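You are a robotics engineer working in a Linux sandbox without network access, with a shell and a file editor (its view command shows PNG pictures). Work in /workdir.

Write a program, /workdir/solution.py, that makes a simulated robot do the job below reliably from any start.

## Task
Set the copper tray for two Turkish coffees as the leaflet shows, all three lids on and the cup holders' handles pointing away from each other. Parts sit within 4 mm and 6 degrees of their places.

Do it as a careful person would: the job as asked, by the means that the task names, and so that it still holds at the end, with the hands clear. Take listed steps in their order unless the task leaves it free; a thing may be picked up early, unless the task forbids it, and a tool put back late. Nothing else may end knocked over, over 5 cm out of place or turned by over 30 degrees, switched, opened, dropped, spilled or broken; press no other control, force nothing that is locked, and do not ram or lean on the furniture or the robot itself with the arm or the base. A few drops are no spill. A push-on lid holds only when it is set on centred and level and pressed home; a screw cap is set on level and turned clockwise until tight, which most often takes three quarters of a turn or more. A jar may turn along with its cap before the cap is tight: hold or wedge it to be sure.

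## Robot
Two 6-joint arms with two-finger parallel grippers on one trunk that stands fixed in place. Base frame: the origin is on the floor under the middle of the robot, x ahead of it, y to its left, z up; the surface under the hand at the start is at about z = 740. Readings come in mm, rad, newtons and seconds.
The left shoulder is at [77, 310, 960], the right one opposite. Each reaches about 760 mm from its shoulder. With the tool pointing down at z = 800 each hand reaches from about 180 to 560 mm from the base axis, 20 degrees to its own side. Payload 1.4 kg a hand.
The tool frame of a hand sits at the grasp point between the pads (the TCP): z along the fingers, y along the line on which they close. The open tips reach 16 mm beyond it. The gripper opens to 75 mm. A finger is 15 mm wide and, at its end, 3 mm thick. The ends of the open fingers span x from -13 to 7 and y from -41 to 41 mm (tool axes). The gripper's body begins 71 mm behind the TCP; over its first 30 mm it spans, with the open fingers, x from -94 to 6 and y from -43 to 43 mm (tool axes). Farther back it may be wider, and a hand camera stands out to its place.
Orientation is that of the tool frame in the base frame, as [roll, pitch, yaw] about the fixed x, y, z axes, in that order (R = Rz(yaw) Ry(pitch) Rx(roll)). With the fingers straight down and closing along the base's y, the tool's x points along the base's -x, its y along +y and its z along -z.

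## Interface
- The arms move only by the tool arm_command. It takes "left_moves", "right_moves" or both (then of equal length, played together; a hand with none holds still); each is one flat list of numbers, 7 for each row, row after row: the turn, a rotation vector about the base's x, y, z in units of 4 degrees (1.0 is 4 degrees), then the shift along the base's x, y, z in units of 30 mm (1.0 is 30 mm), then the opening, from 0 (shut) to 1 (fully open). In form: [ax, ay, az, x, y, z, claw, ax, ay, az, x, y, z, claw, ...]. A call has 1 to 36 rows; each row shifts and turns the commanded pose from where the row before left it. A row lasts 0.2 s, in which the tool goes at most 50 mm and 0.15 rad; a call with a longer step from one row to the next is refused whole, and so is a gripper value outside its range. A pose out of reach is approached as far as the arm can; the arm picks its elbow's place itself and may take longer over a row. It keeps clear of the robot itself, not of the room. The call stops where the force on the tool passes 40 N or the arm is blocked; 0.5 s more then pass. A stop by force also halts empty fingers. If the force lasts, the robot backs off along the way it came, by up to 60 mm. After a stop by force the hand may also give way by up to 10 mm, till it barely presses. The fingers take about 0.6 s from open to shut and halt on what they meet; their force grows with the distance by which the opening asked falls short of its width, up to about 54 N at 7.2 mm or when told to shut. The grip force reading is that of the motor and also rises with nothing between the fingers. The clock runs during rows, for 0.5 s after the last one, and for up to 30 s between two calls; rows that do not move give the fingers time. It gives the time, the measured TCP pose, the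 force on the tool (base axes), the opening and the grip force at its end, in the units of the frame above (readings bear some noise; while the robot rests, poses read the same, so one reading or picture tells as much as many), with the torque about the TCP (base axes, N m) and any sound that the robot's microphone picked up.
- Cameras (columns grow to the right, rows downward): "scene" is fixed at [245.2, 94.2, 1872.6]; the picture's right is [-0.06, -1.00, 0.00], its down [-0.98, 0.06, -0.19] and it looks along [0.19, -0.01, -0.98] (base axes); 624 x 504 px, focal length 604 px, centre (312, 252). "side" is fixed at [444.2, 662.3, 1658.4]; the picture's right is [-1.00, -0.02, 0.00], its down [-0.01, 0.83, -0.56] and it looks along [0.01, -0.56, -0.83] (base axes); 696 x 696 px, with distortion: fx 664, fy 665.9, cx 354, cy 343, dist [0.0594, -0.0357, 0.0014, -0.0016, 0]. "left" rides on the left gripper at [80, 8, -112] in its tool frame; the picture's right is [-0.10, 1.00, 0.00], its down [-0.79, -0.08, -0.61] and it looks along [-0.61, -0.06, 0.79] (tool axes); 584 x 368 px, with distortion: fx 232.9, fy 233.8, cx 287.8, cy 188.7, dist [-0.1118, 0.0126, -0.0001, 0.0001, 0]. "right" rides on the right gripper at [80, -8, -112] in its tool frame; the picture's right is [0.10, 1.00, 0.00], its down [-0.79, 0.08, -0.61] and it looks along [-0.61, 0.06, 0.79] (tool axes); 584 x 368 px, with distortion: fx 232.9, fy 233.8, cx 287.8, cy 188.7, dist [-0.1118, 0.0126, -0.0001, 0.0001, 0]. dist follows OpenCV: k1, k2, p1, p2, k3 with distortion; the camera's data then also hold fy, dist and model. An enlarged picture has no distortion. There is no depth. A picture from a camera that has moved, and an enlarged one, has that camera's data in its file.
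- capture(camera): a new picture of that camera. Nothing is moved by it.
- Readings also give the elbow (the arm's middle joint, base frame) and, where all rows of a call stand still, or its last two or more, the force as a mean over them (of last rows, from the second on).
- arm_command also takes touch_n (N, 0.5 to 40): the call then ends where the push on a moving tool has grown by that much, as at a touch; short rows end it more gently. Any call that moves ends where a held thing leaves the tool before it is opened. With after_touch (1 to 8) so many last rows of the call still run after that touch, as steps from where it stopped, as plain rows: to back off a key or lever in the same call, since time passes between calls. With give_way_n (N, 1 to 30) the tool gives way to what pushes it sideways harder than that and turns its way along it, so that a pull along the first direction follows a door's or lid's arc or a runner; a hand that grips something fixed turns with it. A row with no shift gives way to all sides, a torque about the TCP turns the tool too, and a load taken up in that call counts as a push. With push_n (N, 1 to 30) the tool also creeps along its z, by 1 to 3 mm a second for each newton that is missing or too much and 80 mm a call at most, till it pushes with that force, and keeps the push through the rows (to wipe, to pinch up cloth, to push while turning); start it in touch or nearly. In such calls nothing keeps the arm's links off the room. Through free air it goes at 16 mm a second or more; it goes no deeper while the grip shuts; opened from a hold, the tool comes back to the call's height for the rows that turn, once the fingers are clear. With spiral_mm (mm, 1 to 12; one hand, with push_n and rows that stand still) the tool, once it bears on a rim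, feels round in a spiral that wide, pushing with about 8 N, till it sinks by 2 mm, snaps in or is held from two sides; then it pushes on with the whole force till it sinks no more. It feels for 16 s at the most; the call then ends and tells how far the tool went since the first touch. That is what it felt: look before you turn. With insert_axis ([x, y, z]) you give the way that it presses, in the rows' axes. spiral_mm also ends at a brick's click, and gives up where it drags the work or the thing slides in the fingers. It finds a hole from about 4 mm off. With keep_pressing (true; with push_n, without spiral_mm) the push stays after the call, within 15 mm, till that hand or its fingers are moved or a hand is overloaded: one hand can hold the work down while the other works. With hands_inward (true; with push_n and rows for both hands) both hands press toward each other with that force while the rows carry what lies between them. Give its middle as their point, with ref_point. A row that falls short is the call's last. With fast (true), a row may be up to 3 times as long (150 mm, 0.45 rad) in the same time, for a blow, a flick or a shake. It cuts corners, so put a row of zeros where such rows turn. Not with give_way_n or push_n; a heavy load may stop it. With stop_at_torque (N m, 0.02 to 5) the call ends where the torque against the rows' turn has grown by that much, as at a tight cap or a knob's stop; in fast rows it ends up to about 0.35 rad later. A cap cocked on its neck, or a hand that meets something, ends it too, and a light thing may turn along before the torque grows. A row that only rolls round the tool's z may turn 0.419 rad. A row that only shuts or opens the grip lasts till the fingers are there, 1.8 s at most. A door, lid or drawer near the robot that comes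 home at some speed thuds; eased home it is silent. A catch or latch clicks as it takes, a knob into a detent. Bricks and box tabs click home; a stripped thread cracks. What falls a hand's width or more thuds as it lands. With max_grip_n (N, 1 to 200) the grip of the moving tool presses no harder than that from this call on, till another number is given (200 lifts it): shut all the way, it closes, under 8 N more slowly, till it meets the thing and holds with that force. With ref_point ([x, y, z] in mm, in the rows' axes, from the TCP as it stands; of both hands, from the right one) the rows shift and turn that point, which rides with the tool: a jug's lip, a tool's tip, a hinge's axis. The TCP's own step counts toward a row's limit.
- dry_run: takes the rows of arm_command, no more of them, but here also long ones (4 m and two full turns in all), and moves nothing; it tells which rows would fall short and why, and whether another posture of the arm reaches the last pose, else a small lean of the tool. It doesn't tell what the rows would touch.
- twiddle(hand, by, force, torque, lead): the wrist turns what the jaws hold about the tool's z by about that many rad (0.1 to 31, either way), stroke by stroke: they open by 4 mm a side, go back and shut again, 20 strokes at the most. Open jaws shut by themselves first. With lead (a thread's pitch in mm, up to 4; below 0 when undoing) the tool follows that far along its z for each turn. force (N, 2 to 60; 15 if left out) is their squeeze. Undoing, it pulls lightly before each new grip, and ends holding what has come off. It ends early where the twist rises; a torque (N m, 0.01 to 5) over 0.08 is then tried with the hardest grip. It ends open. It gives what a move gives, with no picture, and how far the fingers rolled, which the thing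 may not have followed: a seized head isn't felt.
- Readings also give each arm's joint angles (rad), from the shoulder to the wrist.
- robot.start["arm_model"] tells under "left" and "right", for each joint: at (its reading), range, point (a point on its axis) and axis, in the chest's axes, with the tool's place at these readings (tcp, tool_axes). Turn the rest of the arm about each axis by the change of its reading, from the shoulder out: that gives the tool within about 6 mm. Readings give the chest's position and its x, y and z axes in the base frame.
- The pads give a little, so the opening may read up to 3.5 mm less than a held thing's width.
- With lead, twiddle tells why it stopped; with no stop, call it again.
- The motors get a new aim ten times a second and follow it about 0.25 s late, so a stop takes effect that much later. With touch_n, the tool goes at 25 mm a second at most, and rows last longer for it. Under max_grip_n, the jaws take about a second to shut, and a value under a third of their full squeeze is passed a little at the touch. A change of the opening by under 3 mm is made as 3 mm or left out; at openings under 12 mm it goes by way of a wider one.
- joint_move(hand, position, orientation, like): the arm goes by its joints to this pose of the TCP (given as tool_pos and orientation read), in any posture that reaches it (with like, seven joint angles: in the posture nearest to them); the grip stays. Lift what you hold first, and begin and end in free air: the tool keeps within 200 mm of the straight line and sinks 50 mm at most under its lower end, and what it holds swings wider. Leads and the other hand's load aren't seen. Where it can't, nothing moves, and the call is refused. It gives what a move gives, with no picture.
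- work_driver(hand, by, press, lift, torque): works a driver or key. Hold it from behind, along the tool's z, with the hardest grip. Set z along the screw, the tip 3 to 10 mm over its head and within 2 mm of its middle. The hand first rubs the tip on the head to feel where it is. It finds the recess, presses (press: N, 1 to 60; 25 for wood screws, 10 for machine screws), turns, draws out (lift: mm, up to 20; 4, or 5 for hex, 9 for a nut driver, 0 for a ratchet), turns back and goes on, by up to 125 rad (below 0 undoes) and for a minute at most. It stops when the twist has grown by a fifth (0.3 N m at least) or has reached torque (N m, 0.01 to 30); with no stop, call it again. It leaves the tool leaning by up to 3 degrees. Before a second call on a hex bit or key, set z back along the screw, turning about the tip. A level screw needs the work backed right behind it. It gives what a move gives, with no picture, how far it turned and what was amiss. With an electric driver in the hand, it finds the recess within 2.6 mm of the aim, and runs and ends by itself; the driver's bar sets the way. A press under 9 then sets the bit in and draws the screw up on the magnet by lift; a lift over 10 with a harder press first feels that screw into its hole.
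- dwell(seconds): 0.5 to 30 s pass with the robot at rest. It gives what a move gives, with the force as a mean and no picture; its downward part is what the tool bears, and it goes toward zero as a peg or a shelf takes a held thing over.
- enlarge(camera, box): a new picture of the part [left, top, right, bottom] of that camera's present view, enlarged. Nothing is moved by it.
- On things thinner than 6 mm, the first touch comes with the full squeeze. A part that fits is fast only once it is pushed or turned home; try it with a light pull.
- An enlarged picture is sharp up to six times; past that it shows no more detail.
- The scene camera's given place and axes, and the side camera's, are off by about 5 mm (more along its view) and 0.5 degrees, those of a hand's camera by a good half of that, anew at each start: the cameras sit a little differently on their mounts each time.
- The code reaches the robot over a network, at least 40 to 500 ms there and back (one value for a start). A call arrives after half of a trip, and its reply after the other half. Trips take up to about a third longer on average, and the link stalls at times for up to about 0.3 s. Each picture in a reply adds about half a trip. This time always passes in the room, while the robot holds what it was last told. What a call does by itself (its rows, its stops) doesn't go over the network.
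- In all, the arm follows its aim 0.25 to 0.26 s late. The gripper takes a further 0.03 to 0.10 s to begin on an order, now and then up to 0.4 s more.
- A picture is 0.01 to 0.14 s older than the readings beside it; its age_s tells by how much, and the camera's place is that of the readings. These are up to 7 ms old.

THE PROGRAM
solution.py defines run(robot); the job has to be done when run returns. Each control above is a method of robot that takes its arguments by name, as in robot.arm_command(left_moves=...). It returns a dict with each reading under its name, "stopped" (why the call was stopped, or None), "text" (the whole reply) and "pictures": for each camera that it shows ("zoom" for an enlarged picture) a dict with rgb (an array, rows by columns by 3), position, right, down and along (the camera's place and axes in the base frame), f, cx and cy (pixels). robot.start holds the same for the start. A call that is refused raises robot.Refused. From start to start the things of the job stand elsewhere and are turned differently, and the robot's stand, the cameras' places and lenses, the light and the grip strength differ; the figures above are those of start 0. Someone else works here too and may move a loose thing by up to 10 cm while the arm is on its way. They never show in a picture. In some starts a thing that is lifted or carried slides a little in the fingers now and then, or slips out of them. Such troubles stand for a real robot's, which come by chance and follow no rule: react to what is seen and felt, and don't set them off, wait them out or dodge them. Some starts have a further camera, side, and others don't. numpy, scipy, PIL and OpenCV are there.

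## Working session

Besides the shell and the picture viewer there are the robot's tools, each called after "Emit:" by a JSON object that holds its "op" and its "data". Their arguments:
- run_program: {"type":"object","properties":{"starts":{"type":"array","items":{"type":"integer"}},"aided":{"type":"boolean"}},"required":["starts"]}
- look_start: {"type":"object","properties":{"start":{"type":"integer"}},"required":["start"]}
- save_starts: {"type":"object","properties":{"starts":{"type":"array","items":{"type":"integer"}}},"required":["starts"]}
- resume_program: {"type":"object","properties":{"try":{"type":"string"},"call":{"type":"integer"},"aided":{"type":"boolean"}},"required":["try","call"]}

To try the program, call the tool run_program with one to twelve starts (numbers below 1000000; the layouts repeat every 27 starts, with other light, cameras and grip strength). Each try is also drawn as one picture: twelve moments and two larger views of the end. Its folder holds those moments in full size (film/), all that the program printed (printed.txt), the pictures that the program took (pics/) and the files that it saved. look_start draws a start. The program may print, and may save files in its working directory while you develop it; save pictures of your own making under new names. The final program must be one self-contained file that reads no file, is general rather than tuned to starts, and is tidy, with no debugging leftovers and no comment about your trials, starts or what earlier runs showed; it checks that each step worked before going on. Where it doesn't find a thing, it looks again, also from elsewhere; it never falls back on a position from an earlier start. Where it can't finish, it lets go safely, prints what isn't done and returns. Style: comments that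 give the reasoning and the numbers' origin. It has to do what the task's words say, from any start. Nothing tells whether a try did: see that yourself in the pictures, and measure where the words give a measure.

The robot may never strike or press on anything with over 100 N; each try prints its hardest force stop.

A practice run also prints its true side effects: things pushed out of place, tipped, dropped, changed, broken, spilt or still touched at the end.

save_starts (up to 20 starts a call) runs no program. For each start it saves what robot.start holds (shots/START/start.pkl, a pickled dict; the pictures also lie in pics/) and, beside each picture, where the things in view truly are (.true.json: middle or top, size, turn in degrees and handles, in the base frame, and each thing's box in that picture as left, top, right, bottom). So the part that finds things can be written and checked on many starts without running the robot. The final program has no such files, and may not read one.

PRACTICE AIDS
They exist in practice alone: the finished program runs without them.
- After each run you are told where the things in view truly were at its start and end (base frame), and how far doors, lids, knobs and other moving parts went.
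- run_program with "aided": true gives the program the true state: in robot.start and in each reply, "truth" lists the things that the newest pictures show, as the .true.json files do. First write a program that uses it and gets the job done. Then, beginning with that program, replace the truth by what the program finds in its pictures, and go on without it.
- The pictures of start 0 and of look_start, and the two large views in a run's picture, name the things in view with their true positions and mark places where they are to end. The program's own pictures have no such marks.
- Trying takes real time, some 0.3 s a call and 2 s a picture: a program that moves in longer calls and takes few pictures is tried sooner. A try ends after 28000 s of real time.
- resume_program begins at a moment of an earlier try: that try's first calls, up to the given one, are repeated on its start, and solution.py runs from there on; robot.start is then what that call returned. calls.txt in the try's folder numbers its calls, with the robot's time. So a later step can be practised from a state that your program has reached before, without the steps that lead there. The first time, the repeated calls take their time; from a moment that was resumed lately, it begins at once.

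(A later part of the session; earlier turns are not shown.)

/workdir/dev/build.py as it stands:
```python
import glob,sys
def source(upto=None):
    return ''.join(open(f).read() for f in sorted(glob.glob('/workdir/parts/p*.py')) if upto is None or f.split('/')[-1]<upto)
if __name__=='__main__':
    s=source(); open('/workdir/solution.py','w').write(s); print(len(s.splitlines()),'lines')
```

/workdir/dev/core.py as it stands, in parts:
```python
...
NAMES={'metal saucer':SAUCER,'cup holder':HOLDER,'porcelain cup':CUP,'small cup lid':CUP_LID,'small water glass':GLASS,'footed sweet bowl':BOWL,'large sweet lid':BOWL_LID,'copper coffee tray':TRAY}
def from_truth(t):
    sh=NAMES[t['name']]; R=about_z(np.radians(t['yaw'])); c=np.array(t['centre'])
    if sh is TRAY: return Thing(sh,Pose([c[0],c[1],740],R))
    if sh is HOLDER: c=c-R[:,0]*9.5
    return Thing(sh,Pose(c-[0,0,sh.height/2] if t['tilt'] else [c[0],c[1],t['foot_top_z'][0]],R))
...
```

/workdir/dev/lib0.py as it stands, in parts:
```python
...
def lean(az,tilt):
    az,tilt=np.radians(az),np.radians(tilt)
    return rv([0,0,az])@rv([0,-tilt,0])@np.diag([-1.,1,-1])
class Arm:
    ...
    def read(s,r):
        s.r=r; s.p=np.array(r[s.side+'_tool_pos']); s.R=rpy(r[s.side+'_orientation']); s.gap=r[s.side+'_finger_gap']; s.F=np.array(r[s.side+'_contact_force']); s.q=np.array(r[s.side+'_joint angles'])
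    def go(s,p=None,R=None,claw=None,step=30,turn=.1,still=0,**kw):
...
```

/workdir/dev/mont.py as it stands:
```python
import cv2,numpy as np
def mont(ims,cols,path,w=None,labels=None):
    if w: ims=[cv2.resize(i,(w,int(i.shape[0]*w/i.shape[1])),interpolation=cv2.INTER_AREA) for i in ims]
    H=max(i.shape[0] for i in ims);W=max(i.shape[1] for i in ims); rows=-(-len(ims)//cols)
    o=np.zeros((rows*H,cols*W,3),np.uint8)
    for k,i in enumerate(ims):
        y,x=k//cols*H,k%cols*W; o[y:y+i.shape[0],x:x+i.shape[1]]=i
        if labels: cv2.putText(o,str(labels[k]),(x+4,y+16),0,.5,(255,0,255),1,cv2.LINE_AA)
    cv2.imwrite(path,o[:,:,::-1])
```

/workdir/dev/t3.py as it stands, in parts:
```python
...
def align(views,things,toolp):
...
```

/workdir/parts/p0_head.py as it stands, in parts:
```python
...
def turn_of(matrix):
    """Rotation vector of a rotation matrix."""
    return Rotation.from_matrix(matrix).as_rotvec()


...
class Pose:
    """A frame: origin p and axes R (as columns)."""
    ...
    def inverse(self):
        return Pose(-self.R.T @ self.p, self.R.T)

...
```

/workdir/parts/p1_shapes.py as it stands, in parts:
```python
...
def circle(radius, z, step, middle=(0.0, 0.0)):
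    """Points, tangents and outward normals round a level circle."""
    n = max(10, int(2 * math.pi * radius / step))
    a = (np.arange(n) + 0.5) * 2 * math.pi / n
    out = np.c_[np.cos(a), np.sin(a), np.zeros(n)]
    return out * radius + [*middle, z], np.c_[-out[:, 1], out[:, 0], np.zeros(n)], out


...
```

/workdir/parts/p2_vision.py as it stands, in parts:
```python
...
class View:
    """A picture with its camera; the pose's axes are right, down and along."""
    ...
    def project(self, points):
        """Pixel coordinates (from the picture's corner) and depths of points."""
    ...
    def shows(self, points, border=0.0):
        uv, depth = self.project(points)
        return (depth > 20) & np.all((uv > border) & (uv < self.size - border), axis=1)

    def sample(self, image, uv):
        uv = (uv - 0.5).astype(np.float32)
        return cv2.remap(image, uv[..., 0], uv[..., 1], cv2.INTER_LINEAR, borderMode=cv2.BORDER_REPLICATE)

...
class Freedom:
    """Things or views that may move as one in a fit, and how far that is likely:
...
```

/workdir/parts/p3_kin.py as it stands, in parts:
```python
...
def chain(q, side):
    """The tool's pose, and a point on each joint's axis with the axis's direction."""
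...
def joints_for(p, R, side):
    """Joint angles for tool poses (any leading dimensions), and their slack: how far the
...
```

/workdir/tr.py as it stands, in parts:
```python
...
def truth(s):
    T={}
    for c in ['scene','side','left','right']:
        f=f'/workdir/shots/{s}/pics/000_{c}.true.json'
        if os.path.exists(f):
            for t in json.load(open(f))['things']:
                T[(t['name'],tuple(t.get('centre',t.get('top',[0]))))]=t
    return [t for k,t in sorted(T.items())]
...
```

View /workdir/pics/a.png

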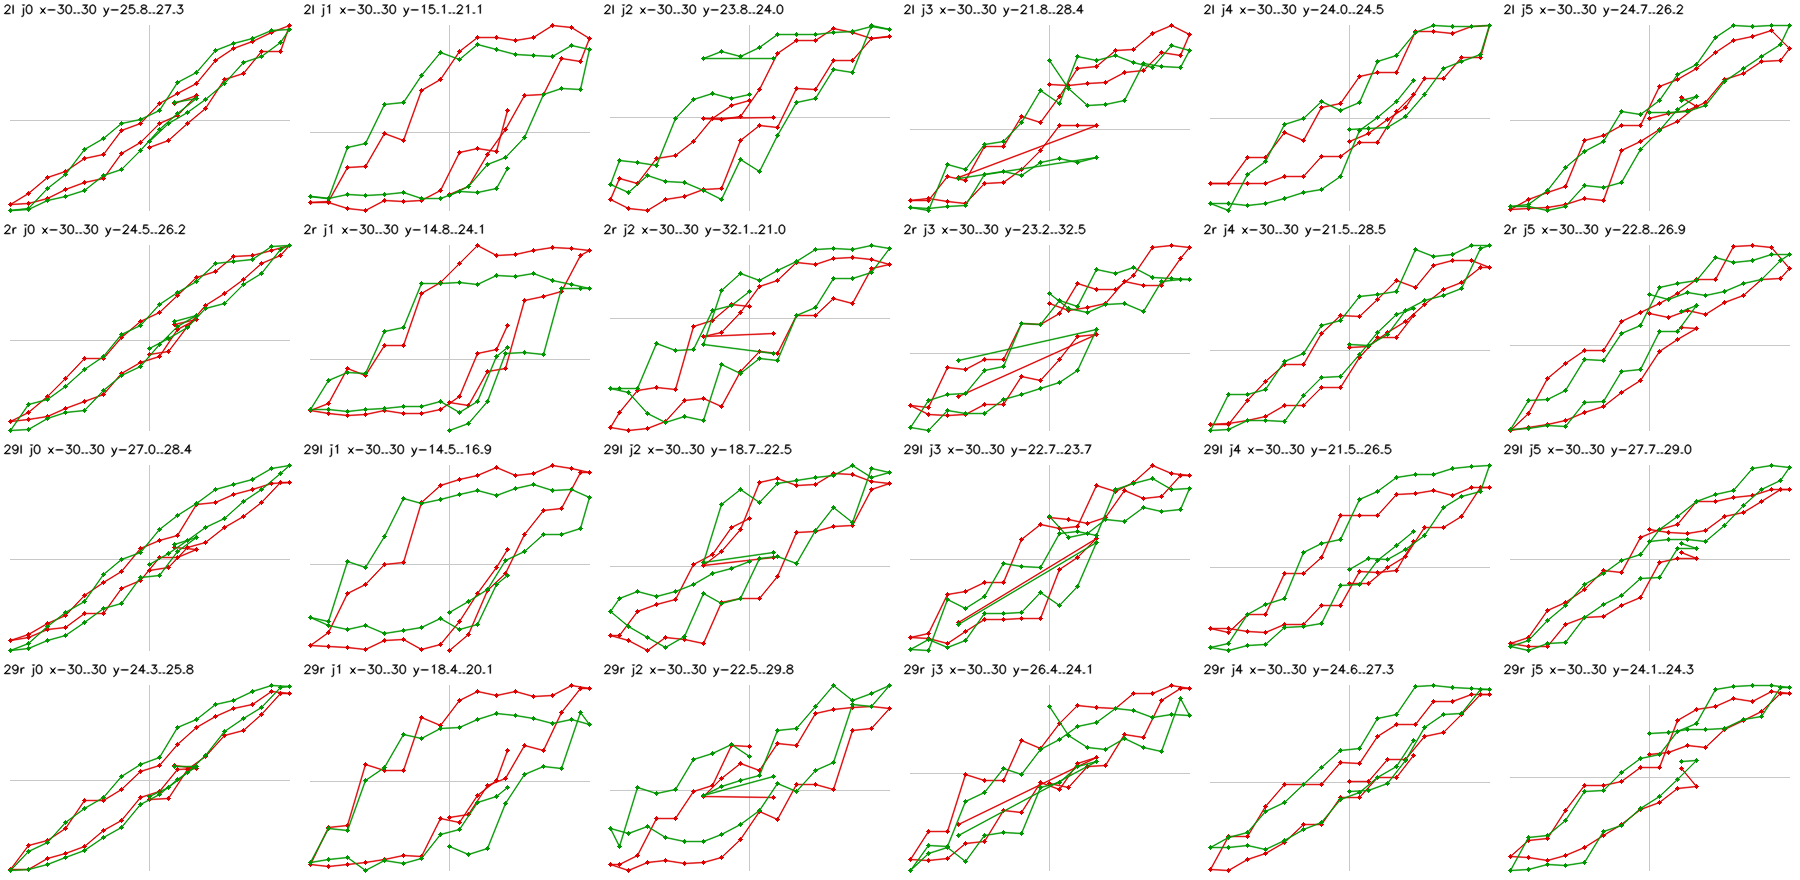

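```bash
cd /workdir && cat > solution.py <<'EOF'
import sys; sys.path.insert(0,'/workdir/dev')
from core import *
import lib0
def run(robot):
    out={'log':[]}; rng=np.random.default_rng(5)
    name,sg='left',1
    a=lib0.Arm(robot,name)
    a.go([a.cp[0],a.cp[1],1000])
    D=np.array([5,15,11,8,8,7])*1e-3
    for P,R in (([400,sg*150,880],lib0.lean(-sg*20,0)),([560,sg*100,880],lib0.lean(-sg*20,30))):
        a.go([330,sg*250,960],lib0.lean(0,0)); a.go(P,R,still=2)
        q0=joints_for(a.cp,a.cR,sg)[0]
        for i in range(240):
            mode=i%3
            q=joints_for(a.p,a.R,sg)[0]
            want=rng.uniform(.5,2.6,6)*D*np.where(rng.random(6)<.5+(q0-q)*8,1,-1)
            seq=[q+want] if mode==0 else [q+want+np.sign(want)*D*.8,q+want] if mode==1 else [q+want+np.sign(want)*D*.8,q]
            rows=[]
            for c in seq:
                T=chain(c,sg)[0]; rows+=[*(np.degrees(turn_of(T.R@a.cR.T))/4),*((T.p-a.cp)/30),1]; a.cp,a.cR=T.p,T.R
            r=robot.arm_command(left_moves=[float(x) for x in rows]); a.read(r)
            out['log'].append((P[0],mode,q,want,joints_for(a.p,a.R,sg)[0]))
    pickle.dump(out,open('out.pkl','wb'))
EOF
cd dev && cat > t10.py <<'EOF'
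from core import *
from t5 import seek
def tool(r,side): return Pose(r[side+'_tool_pos'],Rotation.from_euler('xyz',r[side+'_orientation']).as_matrix())
for s in (2,29):
  o=pickle.load(open(f'/workdir/runs/008_start{s}/out.pkl','rb'))
  things=[from_truth(t) for t in o['truth'] if t['name'] in NAMES]
  for x in (380,):
    L=[e for e in o['log'] if e[:2]==('left',x) and e[5]]; C=None
    for e in L:
        T=tool(e[3],'left'); views=[View(e[5][1]),View(e[5][0])]; base=[v.pose for v in views]
        if C is None:
            from t3 import align
            sc,C=align(views,things,T)
        for v,b in zip(views,base): v.pose=C*b
        sd=fit(views,things,[Freedom(views,T.p,8,8,4,4)],[4,2,1.5,1],step=3,screens=things); K=views[0].pose*base[0].inverse()
        print(s,x,(K*T).p-T.p,np.degrees(turn_of(K.R)),'%.2f'%things[0].gold,sd[:3],np.round(1000*(e[2]-joints_for(T.p,T.R,1)[0])))
EOF
python t10.py
```

```text
2 380 [-5.28  3.44  4.64] [-0.88 -0.57 -0.2 ] 0.59 [0.16 0.13 0.17] [  8.  12.  -5. -12.   6.  -1.]
2 380 [-4.9   3.39  4.49] [-0.9  -0.55 -0.25] 0.59 [0.16 0.13 0.16] [ 9. 11. -6. -1.  9.  7.]
2 380 [-5.02  3.26  4.72] [-0.92 -0.51 -0.27] 0.58 [0.16 0.14 0.17] [ 4.  9. -7.  3.  8.  8.]
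2 380 [-4.69  2.25  4.75] [-0.88 -0.52 -0.35] 0.54 [0.16 0.13 0.17] [ 1.  5. -3. -2.  2.  1.]
2 380 [-5.48  1.79  4.67] [-0.76 -0.47 -0.46] 0.56 [0.16 0.13 0.16] [-3. -4.  6. -8. -9. -5.]
2 380 [-5.53  2.08  4.43] [-0.69 -0.49 -0.5 ] 0.57 [0.15 0.13 0.16] [ -3. -14.   4.  -7.  -9.  -7.]
2 380 [-5.72  2.23  4.37] [-0.68 -0.54 -0.5 ] 0.61 [0.16 0.13 0.16] [-0. -9.  2. -5. -4. -6.]
2 380 [-5.75  2.49  4.51] [-0.67 -0.54 -0.5 ] 0.59 [0.16 0.13 0.16] [ -6. -15.   7.  -9. -12.  -2.]
2 380 [-5.75  2.71  4.55] [-0.71 -0.62 -0.52] 0.61 [0.16 0.13 0.16] [ -2. -12.   6.  -7.  -9.  -2.]
2 380 [-4.91  3.9   4.39] [-0.82 -0.64 -0.27] 0.60 [0.16 0.13 0.16] [ 4. -1. -6.  1.  1.  8.]
2 380 [-5.04  3.61  4.88] [-0.88 -0.61 -0.26] 0.59 [0.16 0.14 0.16] [ 4.  9. -5.  4.  8.  4.]
2 380 [-4.54  3.63  4.82] [-0.9  -0.54 -0.26] 0.59 [0.16 0.14 0.17] [  3.  14. -10.   9.   8.   6.]
2 380 [-5.59  2.19  4.47] [-0.76 -0.6  -0.5 ] 0.59 [0.16 0.13 0.16] [-2. -8. -5.  3. -2. -8.]
2 380 [-4.33  3.46  4.35] [-0.83 -0.59 -0.24] 0.56 [0.17 0.14 0.17] [ 7. -4. -6. 12. -2.  5.]
2 380 [-5.26  3.55  4.97] [-0.87 -0.49 -0.24] 0.56 [0.16 0.13 0.16] [ 3.  9.  5. -6.  5.  2.]
2 380 [-5.87  1.96  4.81] [-0.91 -0.58 -0.57] 0.59 [0.17 0.14 0.16] [ 0.  8. -7.  5. 11.  3.]
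29 380 [ 4.07 -2.93 -7.67] [-0.91 -0.62 -0.27] 0.60 [0.18 0.14 0.18] [  3.  15. -11. -11.   4.  -9.]
29 380 [ 4.37 -2.94 -7.75] [-0.94 -0.63 -0.3 ] 0.58 [0.17 0.14 0.18] [  7.  13. -12.   2.   9.   3.]
29 380 [ 4.25 -2.85 -7.71] [-0.93 -0.66 -0.35] 0.56 [0.17 0.14 0.18] [  7.  14. -14.   8.  11.   6.]
29 380 [ 4.   -3.27 -8.13] [-0.98 -0.66 -0.36] 0.56 [0.17 0.14 0.18] [ 3. 10. -9.  4.  5.  5.]
29 380 [ 3.48 -4.17 -8.09] [-0.82 -0.63 -0.6 ] 0.57 [0.17 0.14 0.18] [-3. -1.  2. -3. -5. -4.]
29 380 [ 3.52 -4.24 -8.17] [-0.72 -0.63 -0.59] 0.58 [0.16 0.13 0.17] [ -4. -12.   5.  -6. -11.  -7.]
29 380 [ 3.24 -4.02 -8.06] [-0.74 -0.66 -0.59] 0.60 [0.16 0.14 0.17] [ -3. -10.   3.  -4.  -8.  -7.]
29 380 [ 3.22 -4.46 -8.07] [-0.72 -0.65 -0.61] 0.60 [0.17 0.14 0.17] [ -3. -17.  13. -13. -10.  -6.]
29 380 [ 3.54 -3.78 -7.95] [-0.71 -0.64 -0.57] 0.61 [0.17 0.14 0.17] [ -3. -12.   7.  -6. -10.   1.]
29 380 [ 4.65 -2.54 -7.73] [-0.83 -0.7  -0.35] 0.60 [0.17 0.14 0.17] [ 2. -1. -4.  1.  1.  4.]
29 380 [ 4.29 -2.89 -7.59] [-0.92 -0.7  -0.4 ] 0.58 [0.17 0.14 0.18] [  4.  12. -17.  13.   8.  10.]
29 380 [ 4.61 -3.03 -7.97] [-0.86 -0.64 -0.34] 0.56 [0.17 0.14 0.18] [  7.  11. -10.   5.  11.  10.]
29 380 [ 3.45 -4.2  -8.09] [-0.81 -0.66 -0.6 ] 0.60 [0.16 0.14 0.17] [ -5.  -5. -11.   7.  -4.  -7.]
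29 380 [ 4.22 -3.15 -8.08] [-0.91 -0.69 -0.33] 0.55 [0.17 0.15 0.19] [  1.  -5. -10.   5.   1.   2.]
29 380 [ 3.99 -2.98 -7.63] [-0.93 -0.63 -0.34] 0.58 [0.17 0.14 0.18] [ 4. 13.  0. -0. 11.  1.]
29 380 [ 3.73 -4.69 -7.84] [-0.84 -0.6  -0.58] 0.57 [0.17 0.13 0.17] [ -2.  11. -13.   8.   7.   1.]
```

Emit:
{"op": "run_program", "data": {"starts": [2]}}

```text
start 2: the program crashed; ended at 377 s after 331 calls; force stops 0; side effects: none; picture: runs/009_start2/film.png
truly, at the start (base frame, mm): copper coffee tray middle [465.0, 99.0, 747.0], turned -173.0 degrees; metal saucer middle [457.0, 310.0, 756.0], turned -90.0 degrees; cup holder middle [457.0, 433.0, 769.0], turned -37.0 degrees; porcelain cup middle [550.0, 300.0, 770.0], turned -90.0 degrees; small cup lid middle [570.0, 451.0, 770.0], turned 7.0 degrees; small water glass middle [675.0, 408.0, 784.0], turned 74.0 degrees; metal saucer middle [410.0, -197.0, 756.0], turned 17.0 degrees; cup holder middle [420.0, -303.0, 769.0], turned -88.0 degrees; porcelain cup middle [520.0, -190.0, 770.0], turned -84.0 degrees; small cup lid middle [543.0, -325.0, 770.0], turned 131.0 degrees; small water glass middle [624.0, -290.0, 784.0], turned -84.0 degrees; footed sweet bowl middle [625.0, 331.0, 770.0], turned -165.0 degrees; large sweet lid middle [597.0, -204.0, 776.0], turned 17.0 degrees; cup board middle [545.0, 355.0, 744.0], turned -90.0 degrees
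truly, at the end (base frame, mm): copper coffee tray middle [465.0, 99.0, 747.0], turned -173.0 degrees; metal saucer middle [457.0, 310.0, 756.0], turned -90.0 degrees; cup holder middle [457.0, 433.0, 769.0], turned -37.0 degrees; porcelain cup middle [550.0, 300.0, 770.0], turned -90.0 degrees; small cup lid middle [570.0, 451.0, 770.0], turned 7.0 degrees; small water glass middle [675.0, 408.0, 784.0], turned 74.0 degrees; metal saucer middle [410.0, -197.0, 756.0], turned 17.0 degrees; cup holder middle [420.0, -303.0, 769.0], turned -88.0 degrees; porcelain cup middle [520.0, -190.0, 770.0], turned -84.0 degrees; small cup lid middle [543.0, -325.0, 770.0], turned 131.0 degrees; small water glass middle [624.0, -290.0, 784.0], turned -84.0 degrees; footed sweet bowl middle [625.0, 331.0, 770.0], turned -165.0 degrees; large sweet lid middle [597.0, -204.0, 776.0], turned 17.0 degrees; coffee service leaflet middle [813.0, 75.0, 873.0], turned -89.0 degrees; cup board middle [545.0, 355.0, 744.0], turned -90.0 degrees; sweets board middle [521.0, -245.0, 744.0], turned -84.0 degrees
Traceback (most recent call last):
  File "solution.py", line 21, in run
    r=robot.arm_command(left_moves=[float(x) for x in rows]); a.read(r)
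Refused: row 1 steps farther than a row can; nothing moved
```

```bash
cd /workdir && sed -i 's/r=robot.arm_command(left_moves=\[float(x) for x in rows\]); a.read(r)/r=robot.arm_command(left_moves=[float(x) for x in rows],fast=True) if max(np.linalg.norm(rows[3:6]),np.linalg.norm(rows[-4:-1]))>1.6 else robot.arm_command(left_moves=[float(x) for x in rows]); a.read(r)/; s/range(240)/range(180)/; s/rng.uniform(.5,2.6,6)/rng.uniform(.4,2.2,6)/; s/(\[400,sg\*150,880\]/([400,sg*150,910]/; s/(\[560,sg\*100,880\]/([560,sg*100,910]/' solution.py
```

```text
(no output)
```

Emit:
{"op": "run_program", "data": {"starts": [2], "aided": true}}

```text
start 2: the program ran to its end; ended at 417 s after 365 calls; force stops 0; side effects: none; picture: runs/010_start2/film.png
truly, at the start (base frame, mm): copper coffee tray middle [465.0, 99.0, 747.0], turned -173.0 degrees; metal saucer middle [457.0, 310.0, 756.0], turned -90.0 degrees; cup holder middle [457.0, 433.0, 769.0], turned -37.0 degrees; porcelain cup middle [550.0, 300.0, 770.0], turned -90.0 degrees; small cup lid middle [570.0, 451.0, 770.0], turned 7.0 degrees; small water glass middle [675.0, 408.0, 784.0], turned 74.0 degrees; metal saucer middle [410.0, -197.0, 756.0], turned 17.0 degrees; cup holder middle [420.0, -303.0, 769.0], turned -88.0 degrees; porcelain cup middle [520.0, -190.0, 770.0], turned -84.0 degrees; small cup lid middle [543.0, -325.0, 770.0], turned 131.0 degrees; small water glass middle [624.0, -290.0, 784.0], turned -84.0 degrees; footed sweet bowl middle [625.0, 331.0, 770.0], turned -165.0 degrees; large sweet lid middle [597.0, -204.0, 776.0], turned 17.0 degrees; cup board middle [545.0, 355.0, 744.0], turned -90.0 degrees
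truly, at the end (base frame, mm): copper coffee tray middle [465.0, 99.0, 747.0], turned -173.0 degrees; metal saucer middle [457.0, 310.0, 756.0], turned -90.0 degrees; cup holder middle [457.0, 433.0, 769.0], turned -37.0 degrees; porcelain cup middle [550.0, 300.0, 770.0], turned -90.0 degrees; small cup lid middle [570.0, 451.0, 770.0], turned 7.0 degrees; small water glass middle [675.0, 408.0, 784.0], turned 74.0 degrees; metal saucer middle [410.0, -197.0, 756.0], turned 17.0 degrees; cup holder middle [420.0, -303.0, 769.0], turned -88.0 degrees; porcelain cup middle [520.0, -190.0, 770.0], turned -84.0 degrees; small cup lid middle [543.0, -325.0, 770.0], turned 131.0 degrees; small water glass middle [624.0, -290.0, 784.0], turned -84.0 degrees; footed sweet bowl middle [625.0, 331.0, 770.0], turned -165.0 degrees; large sweet lid middle [597.0, -204.0, 776.0], turned 17.0 degrees; coffee service leaflet middle [813.0, 75.0, 873.0], turned -89.0 degrees; cup board middle [545.0, 355.0, 744.0], turned -90.0 degrees; sweets board middle [521.0, -245.0, 744.0], turned -84.0 degrees
```

```bash
cd /workdir/dev && cat > t9.py <<'EOF'
from core import *
import cv2
L=pickle.load(open(sorted(glob.glob('/workdir/runs/*_start2'))[-1]+'/out.pkl','rb'))['log']
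D=np.array([5,15,11,8,8,7]); ims=[]
for mode in range(3):
  for j in range(6):
    im=np.full((300,300,3),255,np.uint8); k=140/(2.4*D[j])
    cv2.line(im,(0,150),(300,150),(200,200,200)); cv2.line(im,(150,0),(150,300),(200,200,200)); cv2.line(im,(0,300),(300,0),(200,200,200))
    for t in range(-40,41,5): cv2.line(im,(int(150+t*k),147),(int(150+t*k),153),(0,0,0)); cv2.line(im,(147,int(150+t*k)),(153,int(150+t*k)),(0,0,0))
    for x,m,q,w,q2 in L:
        if m==mode: cv2.circle(im,(int(150+w[j]*1e3*k),int(150-(q2-q)[j]*1e3*k)),2,(220,0,0) if x==400 else (0,140,0),-1)
    cv2.putText(im,f'mode{mode} j{j}',(3,13),0,.45,(0,0,0)); ims.append(im)
mont(ims,6,'/workdir/pics/a.png')
EOF
python t9.py
```

```text
(no output)
```

View /workdir/pics/a.png

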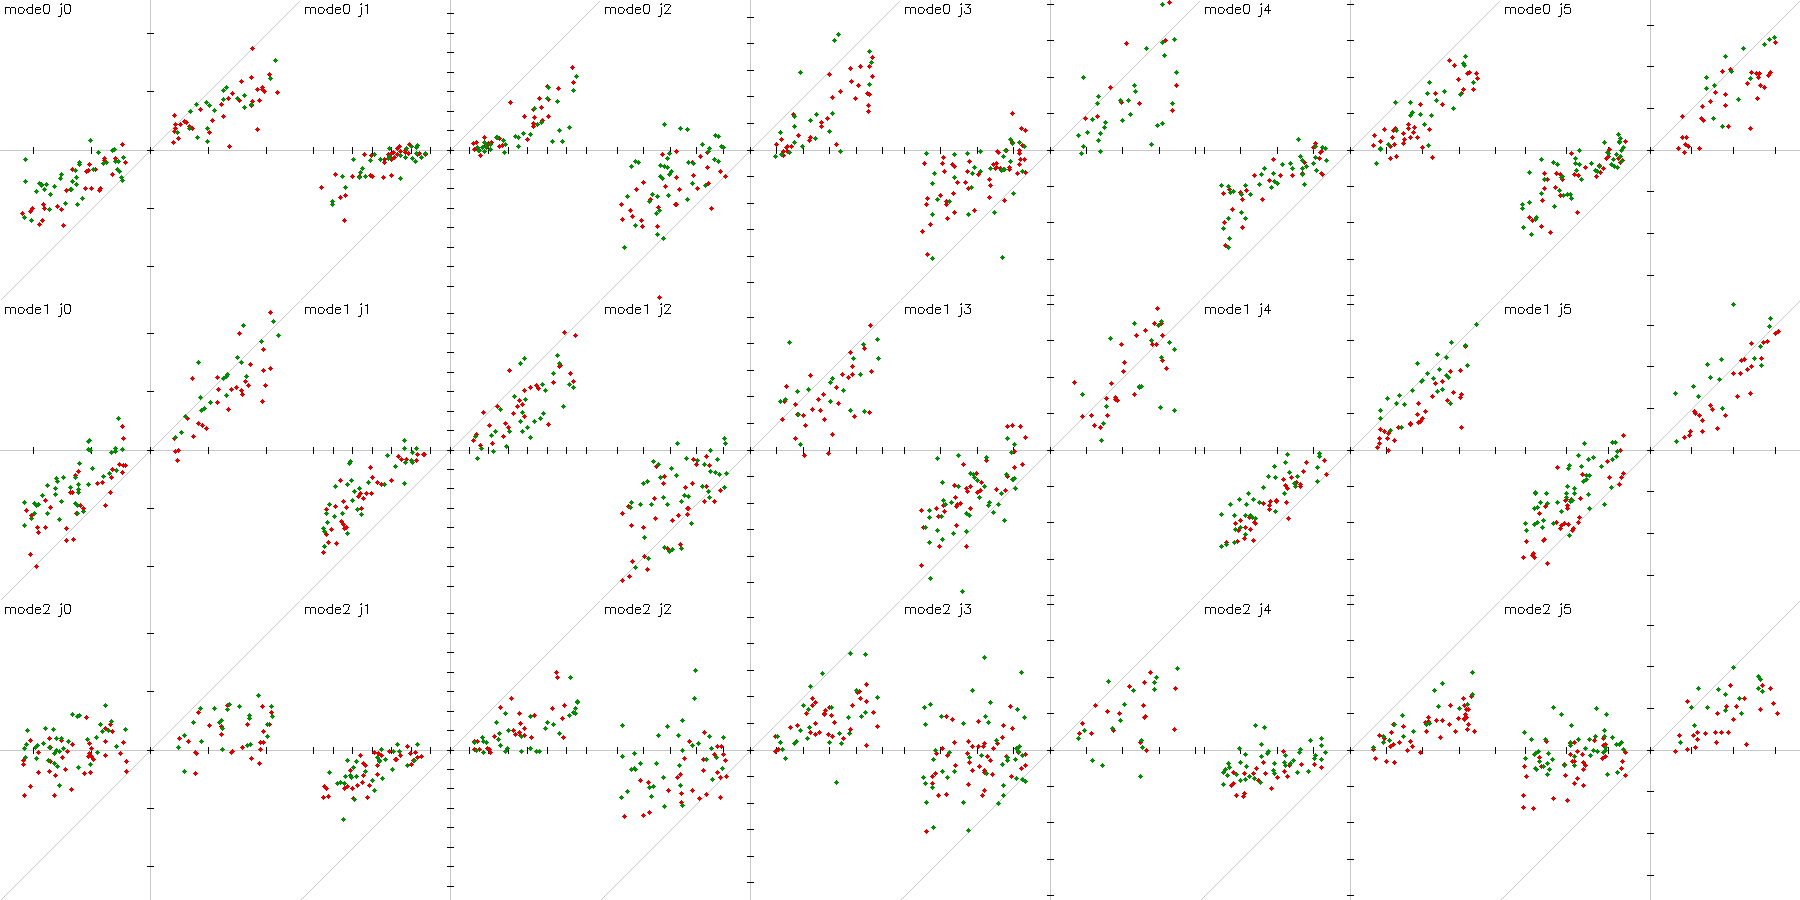

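```bash
cd /workdir/dev && cat > t1.py <<'EOF'
from core import *
sys.path.insert(0,'/workdir'); from tr import truth
from collections import Counter
print(Counter(t['name'] for s in range(27) for t in truth(s)))
for s in range(27): print(s,[(t['name'][:6],t['centre'],t['size'],t['yaw'],t['tilt']) for t in truth(s) if 'leaf' in t['name'] or 'shirt' in t['name']]) if s<8 else 0
ims=[]
X,Y=np.meshgrid(np.arange(1000,150,-4.),np.arange(800,-700,-4.),indexing='ij')
for s in range(0,40,2):
    st=pickle.load(open(f'/workdir/shots/{s}/start.pkl','rb')); v=View(st['pictures']['scene'])
    P=np.c_[X.ravel(),Y.ravel(),0*X.ravel()+740]; im=v.sample(v.rgb,v.project(P)[0].reshape(*X.shape,2)); im[~v.shows(P).reshape(X.shape)]=0; ims.append(im)
mont(ims,4,'/workdir/pics/a.png',labels=list(range(0,40,2)))
# stiffness
def tool(r,side): return Pose(r[side+'_tool_pos'],Rotation.from_euler('xyz',r[side+'_orientation']).as_matrix())
for s in (2,29):
  o=pickle.load(open(f'/workdir/runs/008_start{s}/out.pkl','rb'))
  for name,sg in (('left',1),('right',-1)):
    E=[];TQ=[]
    for e in o['log']:
        if e[0]!=name: continue
        T=tool(e[3],name); q=joints_for(T.p,T.R,sg)[0]; P,pts,ax=chain(q,sg); J=np.c_[np.cross(ax,P.p-pts)/1000,ax]
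        E.append(e[2]-q); TQ.append(J@np.r_[e[3][name+'_contact_force'],e[3][name+'_torque']])
    E=np.array(E);TQ=np.array(TQ); print(s,name,[np.round(np.r_[np.polyfit(E[:,j],TQ[:,j],1),np.corrcoef(E[:,j],TQ[:,j])[0,1]],2).tolist() for j in range(6)])
EOF
python t1.py
```

```text
Counter({'cup holder': 54, 'metal saucer': 54, 'porcelain cup': 54, 'small cup lid': 54, 'small water glass': 54, 'copper coffee tray': 27, 'cup board': 27, 'footed sweet bowl': 27, 'large sweet lid': 27, 'sweets board': 23, 'teal t-shirt': 9})
0 []
1 []
2 []
3 []Traceback (most recent call last):
  File "/workdir/dev/t1.py", line 5, in <module>
    for s in range(27): print(s,[(t['name'][:6],t['centre'],t['size'],t['yaw'],t['tilt']) for t in truth(s) if 'leaf' in t['name'] or 'shirt' in t['name']]) if s<8 else 0
                                                            ~^^^^^^^^
KeyError: 'size'
```

View /workdir/pics/a.png

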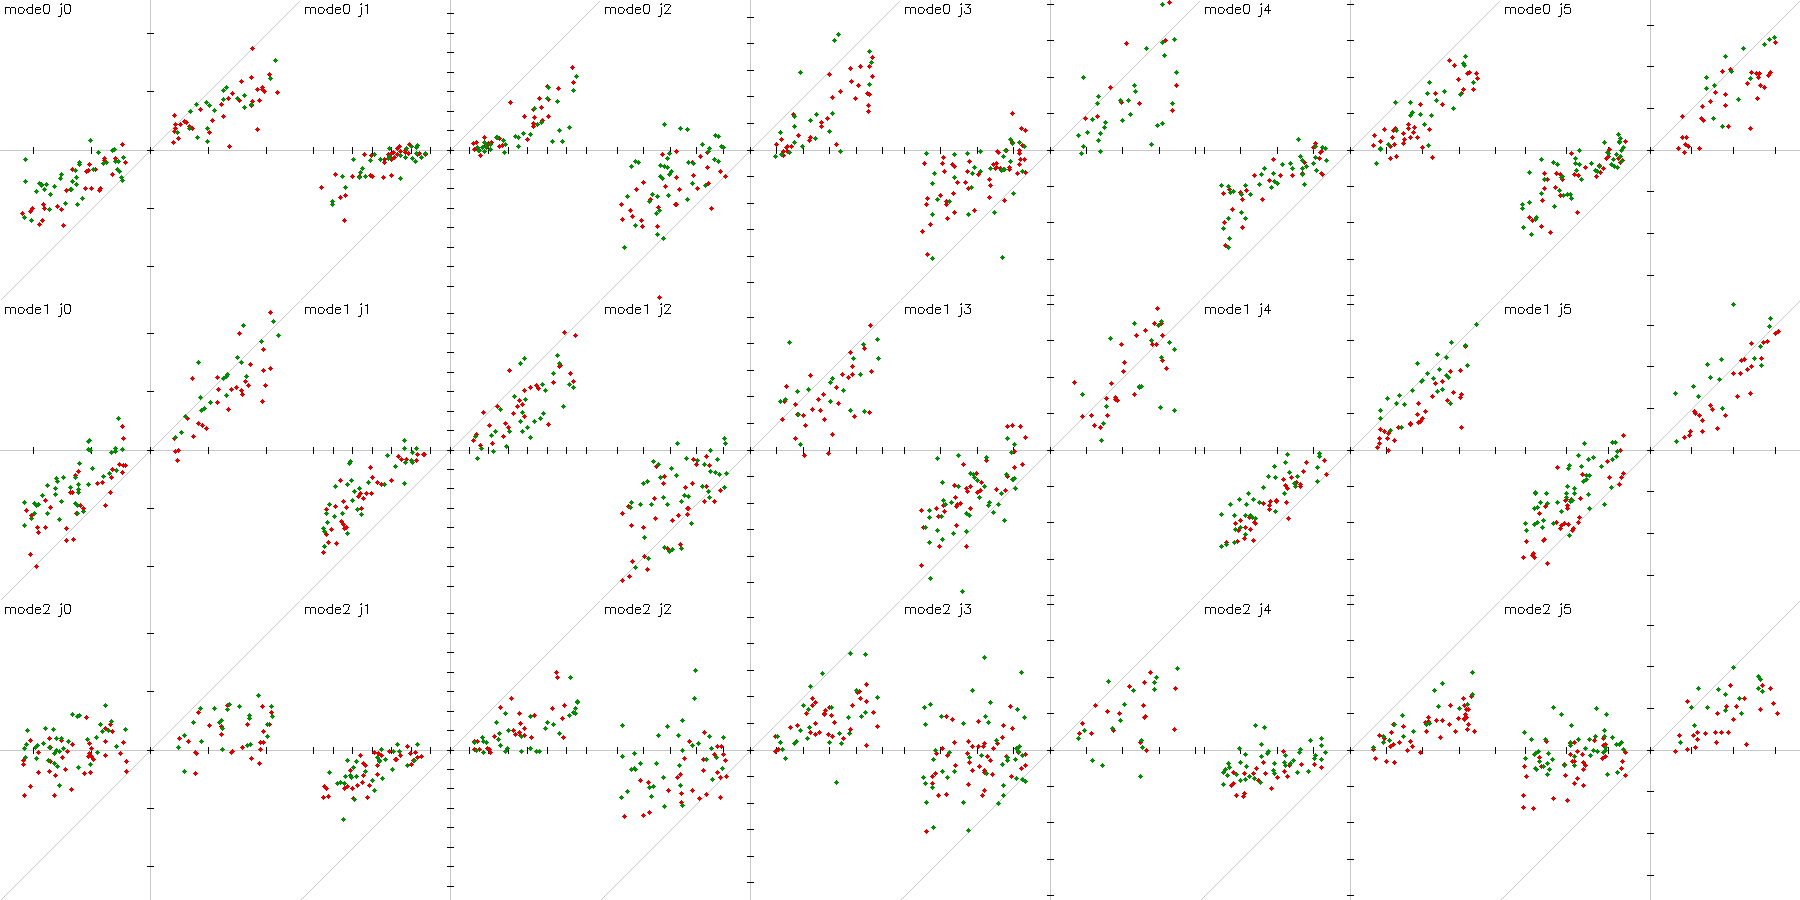

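```bash
cd /workdir/dev && sed -i '5d' t1.py && python t1.py
```

```text
Counter({'cup holder': 54, 'metal saucer': 54, 'porcelain cup': 54, 'small cup lid': 54, 'small water glass': 54, 'copper coffee tray': 27, 'cup board': 27, 'footed sweet bowl': 27, 'large sweet lid': 27, 'sweets board': 23, 'teal t-shirt': 9})
2 left [[-30.15, -0.01, -0.5], [15.42, 0.08, 0.44], [-57.36, 0.01, -0.69], [28.86, 0.12, 0.38], [3.17, 0.01, 0.23], [-5.58, 0.0, -0.63]]
2 right [[-17.48, -0.03, -0.32], [8.12, 0.03, 0.27], [-53.86, 0.17, -0.7], [22.56, 0.09, 0.33], [2.51, 0.01, 0.16], [-5.15, -0.01, -0.66]]
29 left [[-23.72, -0.02, -0.35], [9.8, 0.05, 0.35], [-57.33, -0.17, -0.72], [32.86, 0.0, 0.44], [3.03, 0.01, 0.24], [-5.7, -0.0, -0.6]]
29 right [[-24.4, -0.05, -0.43], [8.71, 0.07, 0.28], [-51.26, 0.01, -0.71], [32.45, 0.12, 0.48], [2.87, 0.02, 0.18], [-5.32, -0.01, -0.66]]
```

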